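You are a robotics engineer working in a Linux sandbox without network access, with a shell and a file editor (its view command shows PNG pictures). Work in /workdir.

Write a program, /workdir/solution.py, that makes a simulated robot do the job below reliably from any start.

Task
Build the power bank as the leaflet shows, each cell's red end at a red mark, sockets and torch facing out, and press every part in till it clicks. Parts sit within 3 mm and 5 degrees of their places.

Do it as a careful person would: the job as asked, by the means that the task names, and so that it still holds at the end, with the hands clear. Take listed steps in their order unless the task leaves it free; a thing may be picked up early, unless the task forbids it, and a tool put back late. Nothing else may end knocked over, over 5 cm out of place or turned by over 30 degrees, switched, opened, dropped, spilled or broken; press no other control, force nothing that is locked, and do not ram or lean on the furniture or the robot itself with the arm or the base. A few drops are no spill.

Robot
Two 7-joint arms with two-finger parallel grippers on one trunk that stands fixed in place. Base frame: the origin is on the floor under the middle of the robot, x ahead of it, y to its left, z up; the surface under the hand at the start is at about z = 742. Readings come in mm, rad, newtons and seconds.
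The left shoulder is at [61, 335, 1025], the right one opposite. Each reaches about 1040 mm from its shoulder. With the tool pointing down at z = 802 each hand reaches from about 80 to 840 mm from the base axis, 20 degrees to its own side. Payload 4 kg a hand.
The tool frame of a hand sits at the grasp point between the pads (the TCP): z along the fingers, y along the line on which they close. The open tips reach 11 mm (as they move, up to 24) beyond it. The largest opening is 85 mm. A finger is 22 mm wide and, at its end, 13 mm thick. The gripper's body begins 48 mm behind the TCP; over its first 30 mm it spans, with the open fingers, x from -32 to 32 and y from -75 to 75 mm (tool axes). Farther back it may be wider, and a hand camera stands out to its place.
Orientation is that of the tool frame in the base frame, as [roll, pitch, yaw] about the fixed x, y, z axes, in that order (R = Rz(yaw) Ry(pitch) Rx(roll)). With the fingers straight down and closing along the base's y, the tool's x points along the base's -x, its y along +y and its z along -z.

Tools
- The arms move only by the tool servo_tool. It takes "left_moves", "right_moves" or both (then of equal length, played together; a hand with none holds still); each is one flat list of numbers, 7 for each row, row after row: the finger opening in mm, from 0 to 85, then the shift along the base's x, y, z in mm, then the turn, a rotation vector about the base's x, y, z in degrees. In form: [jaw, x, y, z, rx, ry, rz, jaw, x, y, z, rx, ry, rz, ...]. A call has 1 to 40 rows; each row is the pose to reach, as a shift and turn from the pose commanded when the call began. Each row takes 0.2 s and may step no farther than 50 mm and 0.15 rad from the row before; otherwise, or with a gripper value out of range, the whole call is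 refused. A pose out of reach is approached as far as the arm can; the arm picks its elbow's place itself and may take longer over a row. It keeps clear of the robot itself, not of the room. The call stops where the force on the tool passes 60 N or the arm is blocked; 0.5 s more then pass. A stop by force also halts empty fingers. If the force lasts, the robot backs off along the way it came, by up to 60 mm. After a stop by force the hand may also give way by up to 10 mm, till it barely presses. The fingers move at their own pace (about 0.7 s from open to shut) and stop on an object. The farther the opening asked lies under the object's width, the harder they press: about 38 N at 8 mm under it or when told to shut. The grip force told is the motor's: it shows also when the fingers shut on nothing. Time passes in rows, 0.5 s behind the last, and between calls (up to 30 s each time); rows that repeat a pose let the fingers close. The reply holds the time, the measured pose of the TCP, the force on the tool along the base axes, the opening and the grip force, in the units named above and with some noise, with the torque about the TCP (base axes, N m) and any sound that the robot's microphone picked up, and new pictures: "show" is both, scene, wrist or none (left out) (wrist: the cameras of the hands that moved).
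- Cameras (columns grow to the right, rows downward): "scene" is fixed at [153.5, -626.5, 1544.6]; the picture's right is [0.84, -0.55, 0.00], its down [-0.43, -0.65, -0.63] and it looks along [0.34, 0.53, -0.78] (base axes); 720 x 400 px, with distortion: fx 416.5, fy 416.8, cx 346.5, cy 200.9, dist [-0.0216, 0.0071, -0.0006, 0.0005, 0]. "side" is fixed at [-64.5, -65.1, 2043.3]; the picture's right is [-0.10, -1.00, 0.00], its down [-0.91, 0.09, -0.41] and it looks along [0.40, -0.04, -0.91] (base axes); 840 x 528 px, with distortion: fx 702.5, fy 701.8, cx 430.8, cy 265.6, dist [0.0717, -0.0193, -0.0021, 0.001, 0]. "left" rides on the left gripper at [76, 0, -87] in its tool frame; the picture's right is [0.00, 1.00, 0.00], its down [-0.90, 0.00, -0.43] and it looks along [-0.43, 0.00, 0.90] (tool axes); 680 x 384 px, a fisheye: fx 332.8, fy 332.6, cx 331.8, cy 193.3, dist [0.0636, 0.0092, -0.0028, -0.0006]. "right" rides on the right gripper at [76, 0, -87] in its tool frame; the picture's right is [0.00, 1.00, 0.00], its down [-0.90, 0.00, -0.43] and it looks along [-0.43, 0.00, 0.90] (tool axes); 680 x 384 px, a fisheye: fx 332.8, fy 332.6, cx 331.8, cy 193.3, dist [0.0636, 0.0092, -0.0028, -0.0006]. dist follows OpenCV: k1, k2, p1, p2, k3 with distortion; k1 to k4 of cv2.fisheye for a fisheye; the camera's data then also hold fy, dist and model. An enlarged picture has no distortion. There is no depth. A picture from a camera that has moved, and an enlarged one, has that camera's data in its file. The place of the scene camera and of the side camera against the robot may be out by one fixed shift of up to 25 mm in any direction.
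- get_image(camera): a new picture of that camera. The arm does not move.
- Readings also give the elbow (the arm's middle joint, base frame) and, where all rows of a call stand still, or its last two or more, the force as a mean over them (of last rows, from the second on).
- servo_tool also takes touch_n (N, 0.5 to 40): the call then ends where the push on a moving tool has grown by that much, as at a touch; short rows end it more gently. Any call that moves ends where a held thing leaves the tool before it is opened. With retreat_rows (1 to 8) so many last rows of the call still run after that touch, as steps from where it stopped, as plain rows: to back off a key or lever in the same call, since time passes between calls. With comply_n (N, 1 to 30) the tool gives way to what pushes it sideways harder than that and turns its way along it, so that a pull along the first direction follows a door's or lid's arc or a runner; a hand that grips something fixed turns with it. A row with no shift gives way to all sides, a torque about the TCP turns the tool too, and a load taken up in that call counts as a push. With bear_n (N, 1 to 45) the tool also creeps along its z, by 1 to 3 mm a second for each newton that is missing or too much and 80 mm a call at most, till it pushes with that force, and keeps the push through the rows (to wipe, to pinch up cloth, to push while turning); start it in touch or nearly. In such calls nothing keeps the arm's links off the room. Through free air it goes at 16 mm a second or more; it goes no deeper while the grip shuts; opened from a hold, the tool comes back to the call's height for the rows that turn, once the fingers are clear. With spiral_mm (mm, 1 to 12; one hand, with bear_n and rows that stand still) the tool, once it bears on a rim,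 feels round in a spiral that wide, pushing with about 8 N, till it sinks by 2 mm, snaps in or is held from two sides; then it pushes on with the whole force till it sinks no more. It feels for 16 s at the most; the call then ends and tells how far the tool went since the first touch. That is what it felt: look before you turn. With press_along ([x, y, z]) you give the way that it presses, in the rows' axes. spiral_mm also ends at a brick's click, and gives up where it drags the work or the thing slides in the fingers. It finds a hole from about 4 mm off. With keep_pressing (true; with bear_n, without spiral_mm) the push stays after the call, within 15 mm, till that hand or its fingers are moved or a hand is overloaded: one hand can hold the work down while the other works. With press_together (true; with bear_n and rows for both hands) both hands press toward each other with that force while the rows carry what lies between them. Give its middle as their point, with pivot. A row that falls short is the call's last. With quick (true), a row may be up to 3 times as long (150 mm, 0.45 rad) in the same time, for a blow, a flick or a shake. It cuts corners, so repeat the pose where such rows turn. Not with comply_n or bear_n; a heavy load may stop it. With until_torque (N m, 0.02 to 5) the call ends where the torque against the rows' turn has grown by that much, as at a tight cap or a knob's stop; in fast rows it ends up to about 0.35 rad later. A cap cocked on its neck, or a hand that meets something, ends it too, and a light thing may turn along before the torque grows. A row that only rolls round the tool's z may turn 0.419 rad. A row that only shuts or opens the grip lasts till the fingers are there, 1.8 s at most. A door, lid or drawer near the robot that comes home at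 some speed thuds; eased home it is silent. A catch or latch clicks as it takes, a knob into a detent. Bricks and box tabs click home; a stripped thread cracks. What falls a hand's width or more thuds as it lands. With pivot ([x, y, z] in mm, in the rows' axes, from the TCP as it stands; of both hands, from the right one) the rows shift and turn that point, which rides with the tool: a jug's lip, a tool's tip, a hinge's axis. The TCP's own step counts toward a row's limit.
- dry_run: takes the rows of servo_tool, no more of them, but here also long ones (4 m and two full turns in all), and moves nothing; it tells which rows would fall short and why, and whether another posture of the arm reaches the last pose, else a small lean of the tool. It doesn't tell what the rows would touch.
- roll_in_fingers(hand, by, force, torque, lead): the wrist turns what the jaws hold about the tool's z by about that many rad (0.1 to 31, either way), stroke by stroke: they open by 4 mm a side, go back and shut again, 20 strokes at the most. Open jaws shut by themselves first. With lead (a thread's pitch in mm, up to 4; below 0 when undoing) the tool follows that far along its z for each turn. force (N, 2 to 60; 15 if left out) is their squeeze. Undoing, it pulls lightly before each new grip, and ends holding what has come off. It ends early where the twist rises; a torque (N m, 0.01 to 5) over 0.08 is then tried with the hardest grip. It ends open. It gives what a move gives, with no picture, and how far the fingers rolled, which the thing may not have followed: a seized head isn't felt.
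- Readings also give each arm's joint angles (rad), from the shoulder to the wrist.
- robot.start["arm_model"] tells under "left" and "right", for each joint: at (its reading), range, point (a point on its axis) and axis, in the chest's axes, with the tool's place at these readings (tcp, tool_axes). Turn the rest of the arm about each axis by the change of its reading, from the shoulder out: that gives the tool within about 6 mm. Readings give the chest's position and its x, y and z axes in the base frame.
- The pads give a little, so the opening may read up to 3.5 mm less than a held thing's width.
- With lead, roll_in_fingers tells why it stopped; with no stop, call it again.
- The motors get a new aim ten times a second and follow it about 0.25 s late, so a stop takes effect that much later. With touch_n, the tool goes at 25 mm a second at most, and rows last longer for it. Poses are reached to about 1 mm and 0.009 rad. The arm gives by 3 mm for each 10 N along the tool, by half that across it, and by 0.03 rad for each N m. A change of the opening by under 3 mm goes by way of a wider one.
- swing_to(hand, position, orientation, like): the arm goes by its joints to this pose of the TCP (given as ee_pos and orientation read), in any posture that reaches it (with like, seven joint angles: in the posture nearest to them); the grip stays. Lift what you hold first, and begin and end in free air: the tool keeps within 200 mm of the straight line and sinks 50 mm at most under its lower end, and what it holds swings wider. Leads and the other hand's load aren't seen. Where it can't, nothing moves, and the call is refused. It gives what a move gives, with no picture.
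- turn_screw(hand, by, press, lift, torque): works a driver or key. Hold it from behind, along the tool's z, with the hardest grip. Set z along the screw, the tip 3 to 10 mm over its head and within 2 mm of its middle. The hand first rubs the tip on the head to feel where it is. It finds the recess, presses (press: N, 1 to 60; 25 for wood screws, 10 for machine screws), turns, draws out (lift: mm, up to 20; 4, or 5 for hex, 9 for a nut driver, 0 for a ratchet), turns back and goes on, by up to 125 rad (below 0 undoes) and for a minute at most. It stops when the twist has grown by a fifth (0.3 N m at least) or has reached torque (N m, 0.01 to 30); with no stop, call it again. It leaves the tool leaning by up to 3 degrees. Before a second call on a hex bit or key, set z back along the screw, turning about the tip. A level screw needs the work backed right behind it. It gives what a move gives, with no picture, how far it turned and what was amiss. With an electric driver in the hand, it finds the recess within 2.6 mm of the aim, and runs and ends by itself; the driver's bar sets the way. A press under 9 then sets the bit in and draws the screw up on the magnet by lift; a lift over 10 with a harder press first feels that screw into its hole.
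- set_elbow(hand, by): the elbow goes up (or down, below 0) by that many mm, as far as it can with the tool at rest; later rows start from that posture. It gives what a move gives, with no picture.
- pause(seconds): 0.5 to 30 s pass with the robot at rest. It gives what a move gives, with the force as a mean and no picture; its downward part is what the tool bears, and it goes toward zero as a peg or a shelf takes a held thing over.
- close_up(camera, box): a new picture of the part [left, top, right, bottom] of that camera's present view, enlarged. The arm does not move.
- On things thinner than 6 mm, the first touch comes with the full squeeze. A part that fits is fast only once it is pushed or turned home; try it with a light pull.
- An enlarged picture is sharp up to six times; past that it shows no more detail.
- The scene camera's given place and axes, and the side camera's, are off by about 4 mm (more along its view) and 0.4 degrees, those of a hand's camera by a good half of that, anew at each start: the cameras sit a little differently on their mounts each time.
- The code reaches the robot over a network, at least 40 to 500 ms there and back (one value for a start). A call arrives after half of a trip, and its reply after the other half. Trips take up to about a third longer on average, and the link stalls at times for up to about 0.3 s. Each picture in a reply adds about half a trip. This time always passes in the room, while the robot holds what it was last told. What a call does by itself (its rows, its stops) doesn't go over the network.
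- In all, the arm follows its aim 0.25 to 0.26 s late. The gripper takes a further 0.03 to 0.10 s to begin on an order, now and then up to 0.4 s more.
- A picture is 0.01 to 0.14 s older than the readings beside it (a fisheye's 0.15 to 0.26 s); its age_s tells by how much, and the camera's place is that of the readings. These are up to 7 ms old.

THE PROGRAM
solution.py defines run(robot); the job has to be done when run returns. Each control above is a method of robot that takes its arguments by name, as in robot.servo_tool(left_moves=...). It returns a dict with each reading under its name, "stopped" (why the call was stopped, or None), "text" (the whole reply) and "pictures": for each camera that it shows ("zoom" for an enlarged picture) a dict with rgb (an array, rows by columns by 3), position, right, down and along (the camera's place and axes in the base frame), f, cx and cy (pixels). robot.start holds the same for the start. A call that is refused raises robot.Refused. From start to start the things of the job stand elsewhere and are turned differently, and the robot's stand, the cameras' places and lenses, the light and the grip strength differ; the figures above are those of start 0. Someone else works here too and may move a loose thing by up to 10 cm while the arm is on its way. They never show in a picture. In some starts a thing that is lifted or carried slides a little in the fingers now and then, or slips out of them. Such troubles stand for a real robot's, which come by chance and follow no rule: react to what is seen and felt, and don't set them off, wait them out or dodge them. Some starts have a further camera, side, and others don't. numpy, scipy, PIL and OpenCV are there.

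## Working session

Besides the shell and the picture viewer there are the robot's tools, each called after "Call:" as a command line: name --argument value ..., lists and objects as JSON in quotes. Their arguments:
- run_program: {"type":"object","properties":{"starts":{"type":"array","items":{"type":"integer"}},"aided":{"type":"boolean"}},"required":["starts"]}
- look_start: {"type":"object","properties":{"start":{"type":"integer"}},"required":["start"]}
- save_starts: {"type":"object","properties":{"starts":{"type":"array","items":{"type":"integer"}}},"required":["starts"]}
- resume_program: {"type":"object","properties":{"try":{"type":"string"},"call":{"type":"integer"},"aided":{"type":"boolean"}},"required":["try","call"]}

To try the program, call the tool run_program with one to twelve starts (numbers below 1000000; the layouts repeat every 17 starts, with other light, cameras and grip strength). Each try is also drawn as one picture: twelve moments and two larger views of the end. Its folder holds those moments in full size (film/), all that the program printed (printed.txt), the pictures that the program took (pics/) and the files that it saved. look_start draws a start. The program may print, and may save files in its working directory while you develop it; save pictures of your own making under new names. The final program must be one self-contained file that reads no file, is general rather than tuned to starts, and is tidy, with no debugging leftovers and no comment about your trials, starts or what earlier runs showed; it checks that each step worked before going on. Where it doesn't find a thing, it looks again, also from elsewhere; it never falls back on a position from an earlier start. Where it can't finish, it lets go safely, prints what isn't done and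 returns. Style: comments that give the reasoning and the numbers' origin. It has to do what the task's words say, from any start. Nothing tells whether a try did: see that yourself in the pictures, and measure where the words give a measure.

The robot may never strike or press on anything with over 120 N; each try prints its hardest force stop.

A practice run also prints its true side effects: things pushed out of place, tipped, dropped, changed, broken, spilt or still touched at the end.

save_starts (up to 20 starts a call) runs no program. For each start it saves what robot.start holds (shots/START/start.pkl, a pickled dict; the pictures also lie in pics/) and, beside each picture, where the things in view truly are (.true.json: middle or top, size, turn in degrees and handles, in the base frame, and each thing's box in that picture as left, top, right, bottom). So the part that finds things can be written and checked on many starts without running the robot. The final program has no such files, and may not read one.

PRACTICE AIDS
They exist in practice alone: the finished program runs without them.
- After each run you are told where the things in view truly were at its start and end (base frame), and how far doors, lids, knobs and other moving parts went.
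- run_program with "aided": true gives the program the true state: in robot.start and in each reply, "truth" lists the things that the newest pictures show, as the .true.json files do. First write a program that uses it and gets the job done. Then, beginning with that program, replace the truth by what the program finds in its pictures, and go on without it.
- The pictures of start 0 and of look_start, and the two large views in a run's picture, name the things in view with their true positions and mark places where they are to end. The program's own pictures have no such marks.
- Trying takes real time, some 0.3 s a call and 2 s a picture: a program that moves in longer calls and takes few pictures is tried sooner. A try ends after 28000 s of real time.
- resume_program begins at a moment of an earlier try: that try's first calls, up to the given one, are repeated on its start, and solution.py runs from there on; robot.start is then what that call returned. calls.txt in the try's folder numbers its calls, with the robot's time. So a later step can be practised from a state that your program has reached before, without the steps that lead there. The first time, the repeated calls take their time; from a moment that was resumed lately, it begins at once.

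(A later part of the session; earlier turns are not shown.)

```bash
cd /workdir; cat src/60_table.py
```

```text
# ---------------------------------------------------------------- the table
# The leaflet's steps: each part with its seat in the bottom shell's frame.
BAYS = [(x, y) for x in (-35.5, 35.5) for y in (-11, 11)]
STEPS = ([('cell', (x, y, 2.7)) for x, y in BAYS] + [('grey deck', (0, 0, 12))]
         + [('cell', (x, y, 24.8)) for x, y in BAYS]
         + [('white deck', (0, 0, 34)), ('board', (0, 0, 48)), ('socket block', (-59, 0, 48)),
            ('torch', (60, 0, 48)), ('display', (18, 0, 53)), ('top shell', (0, 0, 48)),
            ('button', (-30, 0, 64))])
DECKS = ('grey deck', 'white deck', 'top shell')
FITTINGS = ('board', 'socket block', 'torch', 'display')
# Large parts come first in a search: the white deck bears pictures of small ones.
KINDS = sorted(dict(STEPS), key=lambda kind: -np.prod(bounds(SHAPES[kind])[1][:2]))
LEVEL = 742.0  # about the mat's top, as the task states it
STACK = np.array([74, 26])  # half the power bank's length and width
CROSS_WALL = 17  # height of the wall across the bottom shell's middle
CLUTTER = 28  # height of the highest loose part, the grey deck
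MATCH = 0.42  # a part in its place matches by about 0.9, one that is 10 mm off by under 0.4


class Thing:
    """A loose part."""

    def __init__(self, kind, T):
        self.kind, self.pose = kind, T
        self.tried = []  # the grasps that did not work on it

    @property
    def body(self):
        return SHAPES[self.kind], self.pose

    @property
    def surface(self):
        return apply(self.pose, surface_of(self.kind))

    def near(self, other):
        """Whether it may be in the way of fingers at the other."""
        return norm(self.surface[::7, None] - other.surface[::7], axis=-1).min() < 25


@functools.cache
def surface_of(kind):
    points, colours = top_view(SHAPES[kind], 1.5)
    return points[colours != 'none']


def upright(kind, T, up=(0, 0, 1), ahead=(1, 0, 0)):
    """Of the poses in which a round part looks the same, the one with its z
    nearest to up (a cell) or its x nearest to ahead (the button)."""
    if kind == 'cell':
        y, z = np.dot(up, T[:3, 1:3])
        return T @ turned((0, 0, bounds(SHAPES[kind])[1][2] / 2), (np.degrees(np.arctan2(-y, z)), 0, 0))
    if kind == 'button':
        x, y = np.dot(ahead, T[:3, :2])
        return T @ flat(0, 0, 0, np.degrees(np.arctan2(y, x)))
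    return T


def freedom(kind, askew):
    """How far a lying part may be from a guess: flat on the table (a cell also
    on the tray's ribs), or askew on other things."""
    if askew:
        return 8, 8, 8, 0.01 if kind == 'cell' else 10, 10, 12
    return (6, 6, 4, 0.01, 5, 10) if kind == 'cell' else (6, 6, 1.2, 0.7, 0.7, 10)


class Table:
    """What is known of the table: its height, the mat, the loose parts and the
    power bank as far as it is built."""

    def __init__(self):
        self.level = LEVEL
        self.x, self.y = np.meshgrid(np.arange(150, 800, 4.0), np.arange(-600, 600, 4.0))
        self.mat = np.zeros(self.x.shape, bool)
        self.back = self.left = 800.0  # x of the mat's far edge, y of its left one
        self.loose = []
        self.built, self.todo = [], list(STEPS)
        self.stack, self.base = SHAPES['bottom shell'], None  # the power bank's shape and pose

    def of_kind(self, kind):
        return [thing for thing in self.loose if thing.kind == kind]

    def missing(self, kind):
        return sum(k == kind for k, _ in self.todo) > len(self.of_kind(kind))

    def add_to_stack(self, kind, seat):
        """Notes that a part is in. Under a deck only the outer walls still show."""
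        part = [(colour, low + seat, high + seat, rod) for colour, low, high, rod in SHAPES[kind]]
        self.stack = part + [(colour, low, high, rod) for colour, low, high, rod in self.stack
                             if kind not in DECKS or max(high[1], -low[1]) > 25 or high[2] > seat[2] + 12]
        self.todo.remove((kind, seat))
        self.built.append((kind, seat))

    def on_top(self, kind):
        """The loose parts of that kind that lie on the power bank."""
        return [thing for thing in self.of_kind(kind) if self.beside(thing.surface).min() == 0]

    def sits(self, thing, seat):
        """Whether a loose part lies on that seat, the right way round."""
        off = inverse(self.base @ pose(seat)) @ thing.pose
        return norm(off[:3, 3] * (1, 1, 0.5)) < 3.5 and abs(yaw_of(off)) < 5

    # ------------------------------------------------------------ room

    @property
    def height(self):
        return bounds(self.stack)[1][2]

    def beside(self, points):
        """How far the points are from the power bank, seen from above."""
        return norm(np.maximum(abs(apply(inverse(self.base), points)[..., :2]) - STACK, 0), axis=-1)

    def obstacles(self, but=None):
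        """Points on the tops of all things but one, and on the power bank's walls."""
        points, colours = top_view(self.stack, 3)
        tops = points[colours != 'none']
        walls = tops[(abs(tops[:, :2]) > STACK - 4).any(1)]
        return np.vstack([apply(self.base, np.vstack([tops, *(walls * (1, 1, k / 6) for k in range(1, 6))]))]
                         + [thing.surface for thing in self.loose if thing is not but])

    @property
    def apron(self):
        """How far from the power bank the way up to its top begins."""
        return 11 + 0.4 * max(0, self.height - CLUTTER)

    def skyline(self, points):
        """The height above which those points are clear of everything."""
        if self.base is None:
            return self.level + CLUTTER
        return self.level + np.interp(self.beside(points), (10, self.apron), (max(self.height, CLUTTER), CLUTTER))

    def intrusion(self, T):
        """By how many mm the hand may reach into the leaflet, which stands
        just behind the mat and leans back by 30 degrees."""
        hand = apply(T, [(x, side * y, z) for side in (-1, 1) for x, y, z in
                         ((102, 25, -80), (32, 75, -48), (-32, 75, -48), (12, 40, 20), (-12, 40, 20))])
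        return max(0, (hand[:, 0] - self.back - 0.55 * (hand[:, 2] - self.level)).max())

    def taken(self):
        """A map of where the known things are."""
        taken = self.beside(np.dstack([self.x, self.y, 0 * self.x])) == 0
        taken[self.index(self.obstacles())] = True
        return taken

    def index(self, points):
        """Where the points are on the maps."""
        return tuple(np.clip(np.rint((points[..., i] - grid[0, 0]) / 4).astype(int), 0, grid.shape[1 - i] - 1)
                     for i, grid in ((1, self.y), (0, self.x)))

    def risk(self, kind):
        """A map of how bad it is to lose that part there: 0 over the flat mat, 1 over
        an edge, where it would tumble or roll off, and more by the table's front edge."""
        # The mat's map has holes where parts were; of these, only the ribbed tray of the cells stays.
        free = cv2.morphologyEx(self.mat.astype(np.uint8), cv2.MORPH_CLOSE, np.ones((17, 17))) & ~self.taken()
        room = 4 * cv2.distanceTransform(free.astype(np.uint8), cv2.DIST_L2, 3)
        brink = np.maximum(0, self.x[self.mat].min() + 80 - self.x) / 50
        return np.exp(-(room / (bounds(SHAPES[kind])[1][0] + 10)) ** 2) + brink ** 2

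    def detours(self, kind, start, goal):
        """(cost, point) of the best places to pass on the way from start to goal.
        A millimetre over other things costs as much as eight over the free mat."""
        risk, shares = self.risk(kind), np.linspace(0, 1, 40)[:, None, None]
        points = np.dstack([self.x, self.y])[::5, ::5].reshape(-1, 2)
        cost = sum(norm(points - end, axis=1) * (1 + 7 * risk[self.index(end + shares * (points - end))].mean(0))
                   for end in (start, goal))
        return [(cost[i], points[i]) for i in np.argsort(cost)[:60]]

    def crowding(self, kind, yaw):
        """A map of how little room on the free mat that part would have, with the fingers beside it."""
        taken = ~self.mat | self.taken() | (self.beside(np.dstack([self.x, self.y, 0 * self.x])) < 20)
        u, v = np.meshgrid(*[np.arange(-112, 113, 4)] * 2)
        outside = abs(apply(flat(0, 0, 0, -yaw), np.dstack([u, v, 0 * u]))) - bounds(SHAPES[kind])[1]
        outside = outside[..., :2].max(-1)
        return cv2.filter2D(taken.astype(np.float32), -1, (outside < 24) + 5.0 * (outside < 6))

    def free_spots(self, kind, T):
        """(cost, pose) of places near that pose where a part can be laid down."""
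        spots = []
        for turn in range(-60, 61, 30):
            yaw = yaw_of(T) + turn
            cost = np.hypot(self.x - T[0, 3], self.y - T[1, 3]) + abs(turn) / 2 + 10 * self.crowding(kind, yaw)
            cost, x, y = (a[::4, ::4].ravel() for a in (cost, self.x, self.y))
            spots += [(cost[i], flat(x[i], y[i], self.level, yaw)) for i in np.argsort(cost)[:20]]
        return spots

    # ------------------------------------------------------------ seeing

    def bodies(self, near, but=None):
        """The known things within 150 mm of a pose."""
        known = [(self.stack, self.base)] + [thing.body for thing in self.loose if thing is not but]
        return [(solids, T) for solids, T in known if norm((T - near)[:2, 3]) < 150]

    def may_lean(self, kind, T, but):
        """Whether a part at that pose touches something that could tilt it."""
        if kind == 'cell':  # the ribs of the cells' tray are on no map
            return True
        points = apply(T, surface_of(kind))[::7, None, :2]
        return norm(points - self.obstacles(but)[::3, :2], axis=-1).min() < 5

    def fit_part(self, kind, guesses, picture, askew, but=None, fitter=fit):
        """Fits a lying part to a picture, first as it is guessed and, if that
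        is poor and it may be askew, from tilted guesses. Gives pose and match."""
        solids = SHAPES[kind]
        T, match = best(fitter(solids, guess, [picture], freedom(kind, False)) for guess in guesses)
        # A tilt also explains away one unclear edge, so it needs a reason.
        if askew and (match < MATCH or match < 0.75 and self.may_lean(kind, T, but)):
            tilts = [(0, 0, 0), (0, 18, 0), (0, -18, 0)] + [(18, 0, 0), (-18, 0, 0)] * (kind != 'cell')
            other = best(fitter(solids, guess @ turned(surface_of(kind).mean(0), tilt), [picture], freedom(kind, True),
                                around=self.bodies(guess, but)) for guess in guesses for tilt in tilts)
            if other[1] > match + 0.1:
                T, match = other
        return self.resting(kind, T, picture.eye), match

    def resting(self, kind, T, eye):
        """The pose moved along the line of sight, if need be, out of the
        table, whose bare top is 2 mm under the mat's."""
        T = upright(kind, T)
        sight = eye - T[:3, 3]
        return pose(sight / sight[2] * max(0, self.level - 2.5 - T[2, 3])) @ T

    def measure(self, thing, picture, earlier=None):
        """Fits a thing's pose to a picture; an earlier one from elsewhere gives
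        its height. A thing that is not there any more is forgotten."""
        fitter = fit_edges if earlier else fit  # from close by, its top mirrors the hand
        T, match = self.fit_part(thing.kind, [thing.pose], picture, askew=True, but=thing, fitter=fitter)
        if match < MATCH:
            self.loose.remove(thing)
            raise Trouble(f'the {thing.kind} is not where it was')
        if earlier:
            askew = T[2, 3] > self.level + 3 or tilt_of(T) > 4
            T = fit(SHAPES[thing.kind], T, [picture, earlier], freedom(thing.kind, askew), NEAR,
                    around=self.bodies(T, but=thing) if askew else ())[0]
        thing.pose = self.resting(thing.kind, T, picture.eye)

    def measure_stack(self, arm, guesses, spread, least=MATCH):
        """Fits the power bank's pose to a close-up. False if it is near none of the guesses."""
        picture = arm.look(np.vstack([apply(guess, corners(self.stack)) for guess in guesses]), margin=12)
        T, match = best(fit(self.stack, guess, [picture], spread) for guess in guesses)
        if match > least:
            self.base = flat(*T[:2, 3], self.level, yaw_of(T))
        return match > least

    def track_stack(self, arm):
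        return self.measure_stack(arm, [self.base], (6, 6, 0.3, 0.05, 0.05, 5))

    def survey(self, arm):
        """The hand camera's whole view, and the area of the table that it shows well."""
        picture = arm.look()
        mat = (seen_from_above(picture, 'mat', self.x, self.y, self.level)[0] > 0.5).astype(np.uint8)
        self.mat |= cv2.morphologyEx(mat, cv2.MORPH_OPEN, np.ones((9, 9))) > 0  # not the leaflet's red prints
        if self.mat.any():
            self.back, self.left = self.x[self.mat].max(), self.y[self.mat].max()
        x, y, half = picture.eye - (0, 0, self.level)
        return picture, (max(x - half, 170), max(y - half, -560), min(x + half, self.back + 70), min(y + half, 560))

    def spot_stack(self, arm, depth=1):
        """Looks for the power bank in all that the hand camera sees. depth: how unsure the
        level is. The match must be good, as the top shell has the same outline and colour."""
        picture, area = self.survey(arm)
        return any(self.measure_stack(arm, lookalikes(self.stack, guess), (6, 6, depth, 0.1, 0.1, 10), least=0.62)
                   for _, guess in candidates(self.stack, picture, self.level, area, least=0.3)[:3]
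                   if picture.shows(self.stack, guess))

    def novelty(self, picture, kind, T):
        """0..1: how much better a part there explains the picture than the known things alone."""
        others = [thing.pose for thing in self.of_kind(kind)]
        others += [self.base @ pose(seat) for other, seat in self.built if other == kind]
        if any(norm((other - T)[:3, 3]) < 9 for other in others):
            return 0
        known, points = self.bodies(T), apply(T, surface_of(kind))
        return picture.agreement([(SHAPES[kind], T)] + known, points) - picture.agreement(known, points)

    def add_parts(self, arm, kind, picture, area, askew):
        """Adds missing parts of a kind from a survey picture; each is tested on a close-up."""
        solids, misses = SHAPES[kind], 0
        heights = np.arange(0, max(self.height, CLUTTER), 10) if askew else [0]
        guesses = [(score * max(self.novelty(picture, kind, T), 0) ** 0.5, T) for height in heights
                   for score, T in candidates(solids, picture, self.level + height, area, 0.25 if askew else 0.5)
                   if picture.shows(solids, T)]
        for score, guess in sorted(guesses, key=lambda guess: -guess[0]):
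            if not self.missing(kind) or misses == 2 + 2 * askew:
                break
            if self.novelty(picture, kind, guess) > 0.15:
                alike = lookalikes(solids, guess)
                close = arm.look(np.vstack([apply(T, corners(solids)) for T in alike]), margin=14)
                T, match = self.fit_part(kind, alike, close, askew)
                if match > MATCH and self.novelty(close, kind, T) > 0.15:
                    self.loose.append(Thing(kind, T))
                else:
                    misses += 1

    def scan(self, arm, fallen=None):
        """Brings the list of loose parts up to date with what the hand camera
        sees. A part of the fallen kind is also looked for on top of other things."""
        picture, area = self.survey(arm)
        for thing in list(self.loose):
            if ((area[:2] < thing.pose[:2, 3]).all() and (thing.pose[:2, 3] < area[2:]).all()
                    and picture.shows(*thing.body, around=[(self.stack, self.base)])
                    and picture.likeness(*thing.body) < 0.25):
                self.loose.remove(thing)
        for kind in KINDS:
            if self.missing(kind):
                self.add_parts(arm, kind, picture, area, askew=kind == fallen)
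```

```bash
cd /workdir; sed -n 1,260p src/80_job.py
```

```text
# ---------------------------------------------------------------- the job
ATTEMPTS = 12  # for each part


class Job:
    def __init__(self, robot):
        self.arms = [Arm(robot, 'right'), Arm(robot, 'left')]
        self.arm = self.arms[0]  # the one at work; the other waits
        self.table = Table()
        self.mended = 0  # how many of the parts that sprang out have been seen to
        self.given_up = 0  # and how many of those did not click in again

    @property
    def fastened(self):
        """How many parts have clicked in and not sprung out again, or have been given up."""
        return self.given_up + sum(arm.snaps - arm.pops for arm in self.arms)

    def use(self, arm):
        if arm is not self.arm:
            self.arm.park()
            self.arm = arm

    def too_low(self, T):
        """By how much a tool pose is too low for travel. The empty hand keeps 35 mm
        of room; a load only 9 mm, as it should not fall far if it is lost."""
        arm = self.arm
        lowest = np.array([(x, y * (arm.jaw / 2 + 13), 24) for x in (-11, 11) for y in (-1, 1)])
        if arm.load:
            ends = corners(SHAPES[arm.load[0]])
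            lowest = np.vstack([lowest, *(apply(arm.load[1], ends * (share, 1, 1)) for share in (0, 0.5, 1))])
        points = apply(T, lowest)
        return max(0, (self.table.skyline(points) + (9 if arm.load else 35) - points[:, 2]).max())

    def travel(self, goal):
        """Goes to the goal over everything."""
        arm = self.arm
        over = [raised(T, self.too_low(T)) for T in (arm.aim, goal) if self.too_low(T) > 3]
        arm.go(*over, goal, intrusion=self.table.intrusion, too_low=self.too_low)
        arm.tidy()

    # ------------------------------------------------------------ looking

    def overviews(self, arm, x=450):
        """Moves the arm along its half of the table, from the middle outward.
        From 240 mm up the camera sees the table's whole depth."""
        self.use(arm)
        arm.jaw = 85
        for y in -arm.sign * np.array([40, 170, 300, 430]):
            y = min(y, self.table.left + 80)  # the wall is 300 mm beyond the mat
            self.travel(flat(x, y, self.table.level + 240, 90 * arm.sign) @ DOWN)
            yield

    def search(self):
        """Shows the hand cameras the whole table, three times and each time from elsewhere."""
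        arms = sorted(self.arms, key=lambda arm: arm is not self.arm)
        for sweep, x in enumerate((450, 390, 520)):
            for arm in arms:
                for _ in self.overviews(arm, x):
                    yield sweep

    def find_stack(self, depth=1):
        if not any(self.table.spot_stack(self.arm, depth) for _ in self.search()):
            raise Failure('the bottom shell is not to be seen')

    def find(self, kind):
        for sweep in self.search():
            self.table.scan(self.arm, fallen=kind if sweep else None)
            if self.table.of_kind(kind):
                return
        raise Failure(f'no {kind} is to be seen')

    def feel_level(self):
        """Measures the table's height by a light touch on the bottom shell's cross wall."""
        arm, table = self.arm, self.table
        spot = table.base @ pose((0, 0, CROSS_WALL + fingertip(0)))
        touch = min((spot @ flat(0, 0, 0, turn) @ DOWN for turn in (90, 270)), key=arm.strain)
        arm.jaw = 0
        self.travel(raised(touch, 25))
        felt = arm.feel(raised(touch, -15), force=2, pace=1.2)
        error = arm.tool[2, 3] - touch[2, 3]
        arm.go(raised(arm.aim, 40))
        if not felt:
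            raise Trouble('the bottom shell was not felt')
        table.level += error
        table.base = raised(table.base, error)

    def calibrate(self, arm):
        """A hand camera sits a few mm off its stated place. Close-ups of the bottom
        shell from all round, from two heights and from both sides tell by how much."""
        table, views = self.table, []
        self.use(arm)
        arm.jaw = 85
        centre = apply(table.base, (0, 0, 8))
        bearing = np.degrees(np.arctan2(*(centre - arm.shoulder)[1::-1]))
        for height, roll, aside in ((250, 90, 0), (190, 60, 55), (190, 130, -55), (190, 180, 0),
                                    (190, 230, 55), (190, 300, -55), (250, 270, 0)):
            view = flat(*centre, bearing + roll) @ DOWN @ pose((0.22 * height - 76, aside, 87 - height))
            self.travel(arm.eased(view, centre))
            picture = arm.look(apply(table.base, corners(table.stack)), margin=14)
            views.append((arm.tool, picture))
            table.base = arm.calibrate(table.stack, table.base, views)  # so each view starts from a better guess

    def prepare(self):
        """Calibrates both hands and takes stock of the table."""
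        for arm in self.arms:
            arm.wake()
        for arm in self.arms:
            for attempt in range(5):
                try:
                    if attempt or self.table.base is None:
                        self.table.level = LEVEL
                        self.find_stack(depth=4)
                        self.feel_level()
                    self.calibrate(arm)
                    break
                except Trouble as trouble:
                    print('Again, as', trouble)
            else:
                raise Failure(f'the {arm.side} camera could not be calibrated')
            for _ in self.overviews(arm):
                self.table.scan(arm)

    # ------------------------------------------------------------ picking

    def plan(self, things, arms, seat):
        """The plainest grasp that has room for the hand and is comfortable for an arm,
        both where the part lies and at its seat. Gives thing, arm and grasp."""
        table, least, choice = self.table, np.inf, None
        for thing in things:
            kind, points = thing.kind, table.obstacles(but=thing)
            points = points[norm(points - thing.pose[:3, 3], axis=1) < 70 + 1.5 * (points[:, 2] - table.level)]
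            # The table needs none of the 2 mm that the hand keeps from other things.
            floor = np.mgrid[-60:61:5, -60:61:5, :1].reshape(3, -1).T + (*thing.pose[:2, 3], table.level - 2)
            points = np.vstack([points, floor])
            for grasp in grasps_of(kind):
                if grasp.effort >= least:
                    break
                pick = thing.pose @ holding(kind, grasp)
                place = table.base @ pose(seat) @ holding(kind, grasp._replace(roll=0, skew=0))
                cost = grasp.effort + 0.2 * table.intrusion(pick) + max(0, tilt_of(pick @ DOWN) - 30)
                cost += place[:3, 0] @ (thing.pose - table.base)[:3, 3] > 0  # it would be carried across the stack
                cost += sum(5 + 3 * (grasp.turn == old.turn) + 3 * (abs(grasp.shift) == abs(old.shift))
                            for old in thing.tried if (grasp.turn - old.turn) % 180 == 0)
                depth = overlap(pick, opening_for(kind, grasp), points) if cost < least else 0
                cost += 2 * depth + 15 * max(0, depth - 1.5)
                for arm in arms if cost < least else ():
                    strain = arm.strain(pick) + 0.2 * arm.strain(backed(pick, 70)) + 2 * (arm is not self.arm)
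                    strain += 0 if grasp.interim or kind == 'button' else arm.strain(place)
                    if cost + strain < least:
                        least, choice = cost + strain, (thing, arm, grasp)
        return choice

    def pick(self, kind, seat):
        """Takes up a part of that kind. Gives the grasp."""
        table = self.table
        if not table.of_kind(kind):
            self.find(kind)
        thing, arm, grasp = self.plan(table.on_top(kind) or table.of_kind(kind), self.arms, seat)
        self.use(arm)

        # The first look is from right above, and takes in the neighbours too.
        arm.jaw = max(opening_for(kind, grasp), 60)
        view = backed(arm.plumb(thing.pose @ holding(kind, grasp)), 90)
        view = min((view @ pose((-back, 0, 0)) for back in (50, 25, 0)), key=arm.strain)
        self.travel(arm.eased(view, thing.pose[:3, 3]))
        first = arm.look(thing.surface, margin=25)
        table.measure(thing, first)
        for other in table.loose:
            if other is not thing and other.near(thing):
                T, match = table.fit_part(other.kind, [other.pose], first, askew=False)
                other.pose = T if match > MATCH else other.pose

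        # The second is from just short of the grasp.
        thing, arm, grasp = self.plan([thing], [arm], seat)
        thing.tried.append(grasp)
        hold = holding(kind, grasp)
        arm.jaw = opening_for(kind, grasp)
        self.travel(backed(thing.pose @ hold, 75))
        if arm.feel(backed(thing.pose @ hold, 28), force=5, pace=5):
            raise Trouble(f'the hand met something above the {kind}')
        arm.settle(arm.aim, within=1.2)
        table.measure(thing, arm.look(thing.surface), first)

        goal = thing.pose @ hold
        arm.settle(backed(goal, 28), within=1)
        arm.feel(goal, force=4, pace=3)
        if apply(inverse(goal), arm.tool[:3, 3])[2] < -2.5:
            raise Trouble(f'the fingers met something beside the {kind}')
        arm.grip(0)
        if not -3 < arm.read('opening') - width_of(kind, grasp.turn) < 1.5:
            arm.grip(opening_for(kind, grasp))
            raise Trouble(f'the fingers did not close on the {kind}')

        # The pads centre and square the part; the rest is as it lay.
        shift = apply(inverse(arm.tool), thing.pose[:3, 3]) - inverse(hold)[:3, 3]
        load = upright(kind, pose(shift * (1, 0, 1)) @ inverse(holding(kind, grasp._replace(skew=0))), (0, 0, -1))
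        arm.load, arm.width = (kind, load), float(arm.read('opening'))
        table.loose.remove(thing)
        arm.go(backed(arm.aim, 12 + 2 * abs(grasp.lean)))
        return grasp

    def set_aside(self):
        """Lays the load down on the free mat nearby."""
        arm, table = self.arm, self.table
        kind, load = arm.load
        goals = [(cost, T @ inverse(load)) for cost, T in table.free_spots(kind, arm.tool @ load)]
        goal = cheapest((cost + 5 * (arm.strain(T) + table.intrusion(T)), T) for cost, T in goals)
        self.ferry(raised(goal, 32))
        arm.feel(raised(goal, -8), force=3, pace=2.5)
        table.loose.append(Thing(kind, upright(kind, arm.tool @ load)))
        self.let_go()

    def let_go(self):
        arm = self.arm
        arm.load = None
        arm.grip(min(arm.width + 7, 85))
        arm.go(backed(arm.aim, 25))

    # ------------------------------------------------------------ placing

    def check_load(self):
        """Measures how the part lies in the fingers now."""
        arm = self.arm
        kind, load = arm.load
        solids = SHAPES[kind]
        picture = arm.look(apply(arm.tool @ load, corners(solids)))
        # The pads leave it free to slide along them and to pivot between them.
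        axes = abs(load[:3, :3].T)
        spread = np.r_[axes @ (3, 0.5, 2), axes @ (0.3, 4, 1)]
        # Its top mirrors the hand now, so only its edges count.
        T, match = fit_edges(solids, arm.tool @ load, [picture], spread, NEAR)
        if match < 0.6:
            slides = [pose((x, 0, z)) for x, z in ((-5, 0), (5, 0), (0, 4))]
            if bounds(solids)[1][0] > 30:  # a long part may also have been tipped by its weight
                slides += [pose((0, 0, abs(pivot) / 8)) @ turned((0, 0, 20), (0, pivot, 0))
                           for pivot in (-40, -26, -12, 12, 26, 40)]
            slid = best(fit_edges(solids, arm.tool @ slide @ load, [picture], spread, NEAR) for slide in slides)
            if slid[1] > match + 0.2:
                T, match = slid
        if match < (0.3 if kind in ('torch', 'button') else 0.55):  # these two are faint against the mat
            raise Trouble(f'the {kind} has moved in the fingers')
        arm.load = kind, upright(kind, inverse(arm.tool) @ T, (0, 0, -1), load[:3, 0])
        if norm(turn_of(inverse(load) @ arm.load[1])) > 15:  # the hand would have to lean too far
            raise Trouble(f'the {kind} has tipped in the fingers')
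        if kind == 'cell' and picture.likeness(solids, T) < 0.45:  # about 0.9 if right, 0.2 if reversed
            raise Trouble('the cell is the wrong way round')

    def check_stack(self):
        if not self.table.track_stack(self.arm):
            raise Trouble('the power bank is not where it was, or does not look right')

    def check_both(self):
        self.check_stack()
        self.check_load()

    def seatings(self, seat):
        """The tool poses that put the load on its seat."""
        kind, load = self.arm.load
```

```bash
cd /workdir; sed -n 261,500p src/80_job.py; cat dev/shuffle.py
```

```text
        turns = range(0, 360, 30) if kind == 'button' else [0]
        return [self.table.base @ flat(*seat, turn) @ inverse(load) for turn in turns]

    def seated(self, seat):
        arm = self.arm
        return min(self.seatings(seat), key=lambda T: arm.strain(T) + 0.002 * arm.turn_to(T))

    def ferry(self, goal):
        """Travels with the load, as far as can be over the free mat."""
        arm, options = self.arm, []
        here, there = arm.unfold(arm.aim), arm.unfold(goal)
        for cost, point in self.table.detours(arm.load[0], here[:2], there[:2]):
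            legs = norm(point - here[:2]), norm(point - there[:2])
            via = arm.fold(np.r_[point, (here + (there - here) * legs[0] / (sum(legs) + 1))[2:]])
            via = raised(via, self.too_low(via))
            stops = [via] if sum(legs) > norm((there - here)[:2]) + 8 else []  # not one on the straight way
            options.append((cost + 10 * len(stops) + 10 * (arm.strain(via) + self.table.intrusion(via)), stops))
        for stop in cheapest(options) + [goal]:
            self.travel(stop)

    def carry(self, seat):
        """Brings the load beside the power bank, where it does not hide it, and measures both."""
        arm, table = self.arm, self.table
        aside, risk, views = STACK[1] + table.apron + arm.width / 2 + 15, table.risk(arm.load[0]), []
        # The camera sees best what lies about 40 mm along the tool's x.
        for goal, offset in itertools.product(self.seatings(seat), ((40, aside, 0), (40, -aside, 0), (aside, 0, 0))):
            view = pose(table.base[:3, 3] - arm.plumb(goal)[:3, :3] @ offset - goal[:3, 3]) @ goal
            view = arm.eased(raised(view, self.too_low(view)), view[:3, 3])
            view = raised(view, self.too_low(view))
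            way = 0.1 * norm((view - arm.aim)[:3, 3]) + 0.02 * arm.turn_to(view)
            views.append((way + view[2, 3] + 15 * risk[table.index(view[:3, 3])]
                          + arm.strain(view) + arm.strain(goal) + table.intrusion(view), view))
        self.ferry(cheapest(views))
        self.check_both()

    def press(self, goal, forces):
        """Pushes toward the goal, harder each time, till something is heard. True if that is a click."""
        arm, before = self.arm, self.fastened
        sounds = arm.snaps + arm.pops
        for force in forces:
            arm.feel(raised(goal, -4 - force / 2), force, pace=0.8)
            if arm.snaps + arm.pops > sounds:
                break
        return self.fastened > before

    def guide_in(self, kind, goal):
        """Lines a held part up just above its seat and presses it in. True if it clicks."""
        before = self.fastened
        self.arm.feel(raised(goal, 5), force=3, pace=1.5)
        self.arm.settle(raised(goal, 5), within=0.5)
        return self.fastened > before or self.press(goal, HANDLING[kind].forces)

    def place(self, seat):
        """Sets the load on its seat. Large parts are pressed in while they are held;
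        the fingers would hinder or drag the others, which are let go just above."""
        arm, kind = self.arm, self.arm.load[0]
        self.travel(raised(self.seated(seat), 22))
        if kind not in DECKS:
            self.check_both()  # seen side by side, the camera's errors cancel
        goal = self.seated(seat)
        over = raised(goal, 16 if kind == 'cell' else 9)
        if arm.feel(over, force=5, pace=4):
            raise Trouble(f'something is in the way of the {kind}')
        arm.settle(over, within=0.7)
        if kind in DECKS or kind == 'board':
            if not self.guide_in(kind, goal) and arm.tool[2, 3] > goal[2, 3] + 1.5:
                raise Trouble(f'the {kind} does not go in')
        elif kind == 'cell':
            arm.feel(goal, force=3, pace=1.5)
        else:
            arm.feel(raised(goal, 2), force=2, pace=1.2)
            arm.settle(raised(goal, 2), within=0.35)
        self.let_go()

    def press_home(self, kind, seat):
        """Presses on a part with shut fingers. Gives how far above its seat it ends."""
        arm, how = self.arm, HANDLING[kind]
        spot = self.table.base @ pose(np.add(seat, (how.at, 0, how.top + fingertip(0))))
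        goal = min((spot @ flat(0, 0, 0, how.turn + turn) @ DOWN for turn in (0, 180)),
                   key=lambda T: arm.strain(T) + 0.1 * arm.turn_to(T))
        goal = arm.eased(goal, apply(goal, (0, 0, fingertip(0))))
        arm.jaw = 0
        over = raised(goal, 14)
        self.travel(over)
        arm.settle(over, within=1)
        self.press(goal, how.forces)
        left = arm.tool[2, 3] - goal[2, 3]
        arm.go(raised(arm.aim, 12))
        return left

    def reseat(self, kind, seat):
        """A deck that has sprung out does not click in again by a push from above.
        It does once it is gripped, or else lifted a little and pushed home."""
        table, before = self.table, self.fastened
        grasps = [grasp for grasp in grasps_of(kind) if not grasp.interim and not grasp.shift and grasp.gap == 6]
        options = itertools.product(self.arms, grasps)
        arm, grasp = cheapest((arm.strain(table.base @ pose(seat) @ holding(kind, grasp)) + grasp.effort
                               + 2 * (arm is not self.arm), (arm, grasp)) for arm, grasp in options)
        self.use(arm)
        arm.jaw = opening = opening_for(kind, grasp)
        self.travel(raised(table.base @ pose(seat) @ holding(kind, grasp), 110))
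        self.check_stack()
        goal = table.base @ pose(seat) @ holding(kind, grasp)
        over = backed(goal, table.height - seat[2] + 10)
        arm.go(over)
        if arm.feel(goal, force=4, pace=3):
            raise Trouble(f'the fingers met something beside the {kind}')
        arm.settle(goal, within=0.6)
        try:
            arm.grip(0)
            if self.fastened <= before:
                arm.go(raised(goal, 15))
                self.guide_in(kind, goal)
        finally:
            arm.grip(opening)  # the power bank must not go along with the hand
        arm.go(over)

    def mend(self, parts):
        """Makes these parts fast again if one was heard to spring out. The sound does not
        tell which: first come the decks from below, then the parts that lie open on them."""
        pops = sum(arm.pops for arm in self.arms)
        if pops > self.mended:
            on_top = list(itertools.takewhile(lambda part: part[0] not in DECKS, parts[::-1]))
            for kind, seat in [part for part in parts if part[0] in DECKS] + on_top:
                if self.fastened < len(parts):
                    (self.reseat if kind in DECKS else self.press_home)(kind, seat)
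            self.mended = pops

    def secure(self, kind, seat):
        """Presses a part in till it clicks, and looks whether the power bank is right with it.
        It gets three rounds: at first it may only slide home, and mending may spring something else."""
        table, mended, left = self.table, self.mended, 0
        for _ in range(3):
            if self.fastened <= len(table.built) and abs(left) < 2:
                left = self.press_home(kind, seat)
            self.mend(table.built + [(kind, seat)])
        if self.fastened <= len(table.built):
            # Only if something sprang out can the missing click be that of another part.
            if self.mended == mended or not -2 < left < 0.5:
                if left > -2:  # it was felt there, so it is taken out and set anew
                    table.loose.append(Thing(kind, raised(table.base @ pose(seat), left)))
                raise Trouble(f'the {kind} has not clicked in')
            self.given_up += len(table.built) + 1 - self.fastened
        table.add_to_stack(kind, seat)
        arm = self.arm
        arm.jaw = 60
        view = raised(arm.aim @ pose((-20, 0, 0)), 60)
        arm.go(arm.eased(view, view[:3, 3]))
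        self.check_stack()

    # ------------------------------------------------------------ the whole

    def recover(self, kind):
        """After trouble: empties the hand and takes stock again, from above the
        place of the trouble and then, if need be, from two sides of the power bank."""
        arm, table = self.arm, self.table
        place = arm.aim[:2, 3]
        if arm.load:
            self.set_aside()
        arm.go(backed(arm.aim, 25))
        arm.go(raised(arm.aim, self.too_low(arm.aim)))
        arm.jaw, seen = 85, False
        for roll in (arm.unfold(arm.aim)[5], 90, 270):
            view = arm.fold([*place, table.level + 190, 0, 0, np.clip(roll, 50, 310)])
            self.travel(arm.eased(view, view[:3, 3]))
            seen = table.track_stack(arm) or table.spot_stack(arm) or seen
            table.scan(arm, fallen=kind)
            seen = seen or bool(table.on_top(kind))  # which may hide it
            if seen and not table.missing(kind):
                return
            place = (place + 2 * table.base[:2, 3]) / 3
        if not seen and not table.missing(kind):  # else the part may lie on it
            self.find_stack()

    def install(self, attempt):
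        """Puts the next part in."""
        table = self.table
        kind, seat = table.todo[0]
        self.mend(table.built)
        if attempt % 2 or self.fastened > len(table.built):
            # A part that has fallen onto a free seat is pressed in there. Gripping it is
            # left to every second attempt, and is ruled out if it has clicked in by itself.
            for thing, (other, place) in itertools.product(table.of_kind(kind), table.todo):
                if (other, place[2]) == (kind, seat[2]) and table.sits(thing, place):
                    table.loose.remove(thing)
                    return self.secure(kind, place)
        if kind in FITTINGS and attempt and table.missing(kind) and self.press_home(kind, seat) > -2:
            # It has fallen onto its seat, where it passes for the print under it.
            return self.secure(kind, seat)
        if self.pick(kind, seat).interim:
            return self.set_aside()
        self.carry(seat)
        self.place(seat)
        self.secure(kind, seat)

    def build(self):
        """Works through the leaflet. A step that goes wrong is begun anew after a fresh look."""
        table, upset = self.table, False
        while table.todo:
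            kind, count = table.todo[0][0], len(table.todo)
            for attempt in range(ATTEMPTS):
                try:
                    if upset:
                        self.recover(kind)
                    upset = False
                    self.install(attempt)
                except Trouble as trouble:
                    print('Again, as', trouble)
                    upset = True
                if len(table.todo) < count:
                    break
            else:
                raise Failure(f'the {kind} could not be put in')

    def withdraw(self):
        """Leaves the hands empty and clear of the table."""
        for _ in range(3):
            try:
                if self.arm.load:
                    self.set_aside()
                return self.arm.park()
            except Trouble as trouble:
                print('Again, as', trouble)


def run(robot):
    job = Job(robot)
    try:
        job.prepare()
        job.build()
        print(f'All parts are in, but {job.given_up} did not stay fast.' if job.given_up
              else 'The power bank is built.')
    except (Trouble, Failure) as cause:
        print(f'Stopped, as {cause}. Not put in:', ', '.join(kind for kind, _ in job.table.todo))
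    finally:
        job.withdraw()


# practise: new layouts, made by moving the parts about before a fresh job begins
import zlib as _z
from scipy.spatial import cKDTree as _Tree
HANDLING['bottom shell'] = Handling(0, (74, 25.5), 5, 17, 0, ())
def _put(job, rng, box_):
    arm, table = job.arm, job.table; kind, load = arm.load
    points = table.obstacles(); tree = _Tree(points[:, :2])
    mat = cv2.morphologyEx(table.mat.astype(np.uint8), cv2.MORPH_CLOSE, np.ones((17, 17))) > 0
    tight, edge, goal = rng.random() < .7, rng.random() < .25 and kind != 'bottom shell', None
    for i in range(6000):
        T = flat(rng.uniform(*box_[:2]), rng.uniform(*box_[2:]), table.level, rng.uniform(0, 360))
        P = apply(T, surface_of(kind)[::5]); gap = tree.query(P[:, :2])[0].min(); on = mat[table.index(P)]
        if gap < (15 if kind == 'bottom shell' else 9) or P[:, 0].min() < table.x[table.mat].min() + 5 or P[:, 0].max() > table.back - 5: continue
        if not on.all() and not (edge and T[1, 3] < -200): continue
        if i < 3000 and (on.all() if edge else tight and gap > 22): continue
        tool = T @ inverse(load)
        if arm.strain(tool) > 6 or table.intrusion(tool) > 0 or overlap(tool, arm.width + 7, points) > 1.5: continue
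        goal = tool; break
    if goal is None: return job.set_aside()
    _log('PUT', kind, _p(T), 'gap', round(gap))
    job.travel(raised(goal, 32)); arm.feel(raised(goal, -8), force=3, pace=2.5)
    table.loose.append(Thing(kind, upright(kind, arm.tool @ load))); job.let_go()
_prepare = Job.prepare
def _shuffled(job):
    _prepare(job); table = job.table; robot = job.arm.robot
    rng = np.random.default_rng(_z.crc32(robot.start['pictures']['scene']['rgb'].tobytes()))
    kinds = ['bottom shell'] + list(rng.permutation(['grey deck', 'white deck', 'top shell'])[:2]) + list(rng.permutation(FITTINGS + ('button',))[:4]) + ['cell'] * 2
    for kind in map(str, kinds):
        try:
            if kind == 'bottom shell':
                base = table.base; table.track_stack(job.arm)
                arm, hold = cheapest((a.strain(table.base @ holding(kind, g)) + g.effort + 3 * overlap(table.base @ holding(kind, g), 61, np.vstack([t.surface for t in table.loose])), (a, holding(kind, g)))
                                     for a in job.arms for g in grasps_of(kind) if not g.interim and not g.lean and g.gap == 6)
                job.use(arm); arm.jaw = 61; job.travel(raised(table.base @ hold, 110)); job.check_stack(); goal = table.base @ hold
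                arm.go(raised(goal, 30)); arm.feel(goal, 4, 3); arm.grip(0)
                if arm.read('opening') < 45: raise Trouble('no shell')
                arm.load, arm.width = (kind, inverse(hold)), float(arm.read('opening')); arm.go(raised(arm.aim, 15))
                table.base = flat(2000, 0, table.level)
                try: _put(job, rng, (250, 580, -280, 160))
                finally: table.base = base
                table.base = flat(*table.loose[-1].pose[:2, 3], table.level, yaw_of(table.loose.pop().pose))
            else:
                job.pick(kind, (0, 0, 30)); _put(job, rng, (220, 700, -470, 450))
        except Trouble as e:
            _log('shuffle trouble', e)
            try: job.recover(kind if kind != 'bottom shell' else 'cell')
            except Trouble: pass
    job.arm.jaw = 85; job.withdraw(); old = job.arms; job.__init__(robot)
    for a, b in zip(job.arms, old): a.reply, a.aim = b.reply, b.aim
    _log('SHUFFLED'); print('(shuffled)'); _prepare(job)
Job.prepare = _shuffled
```

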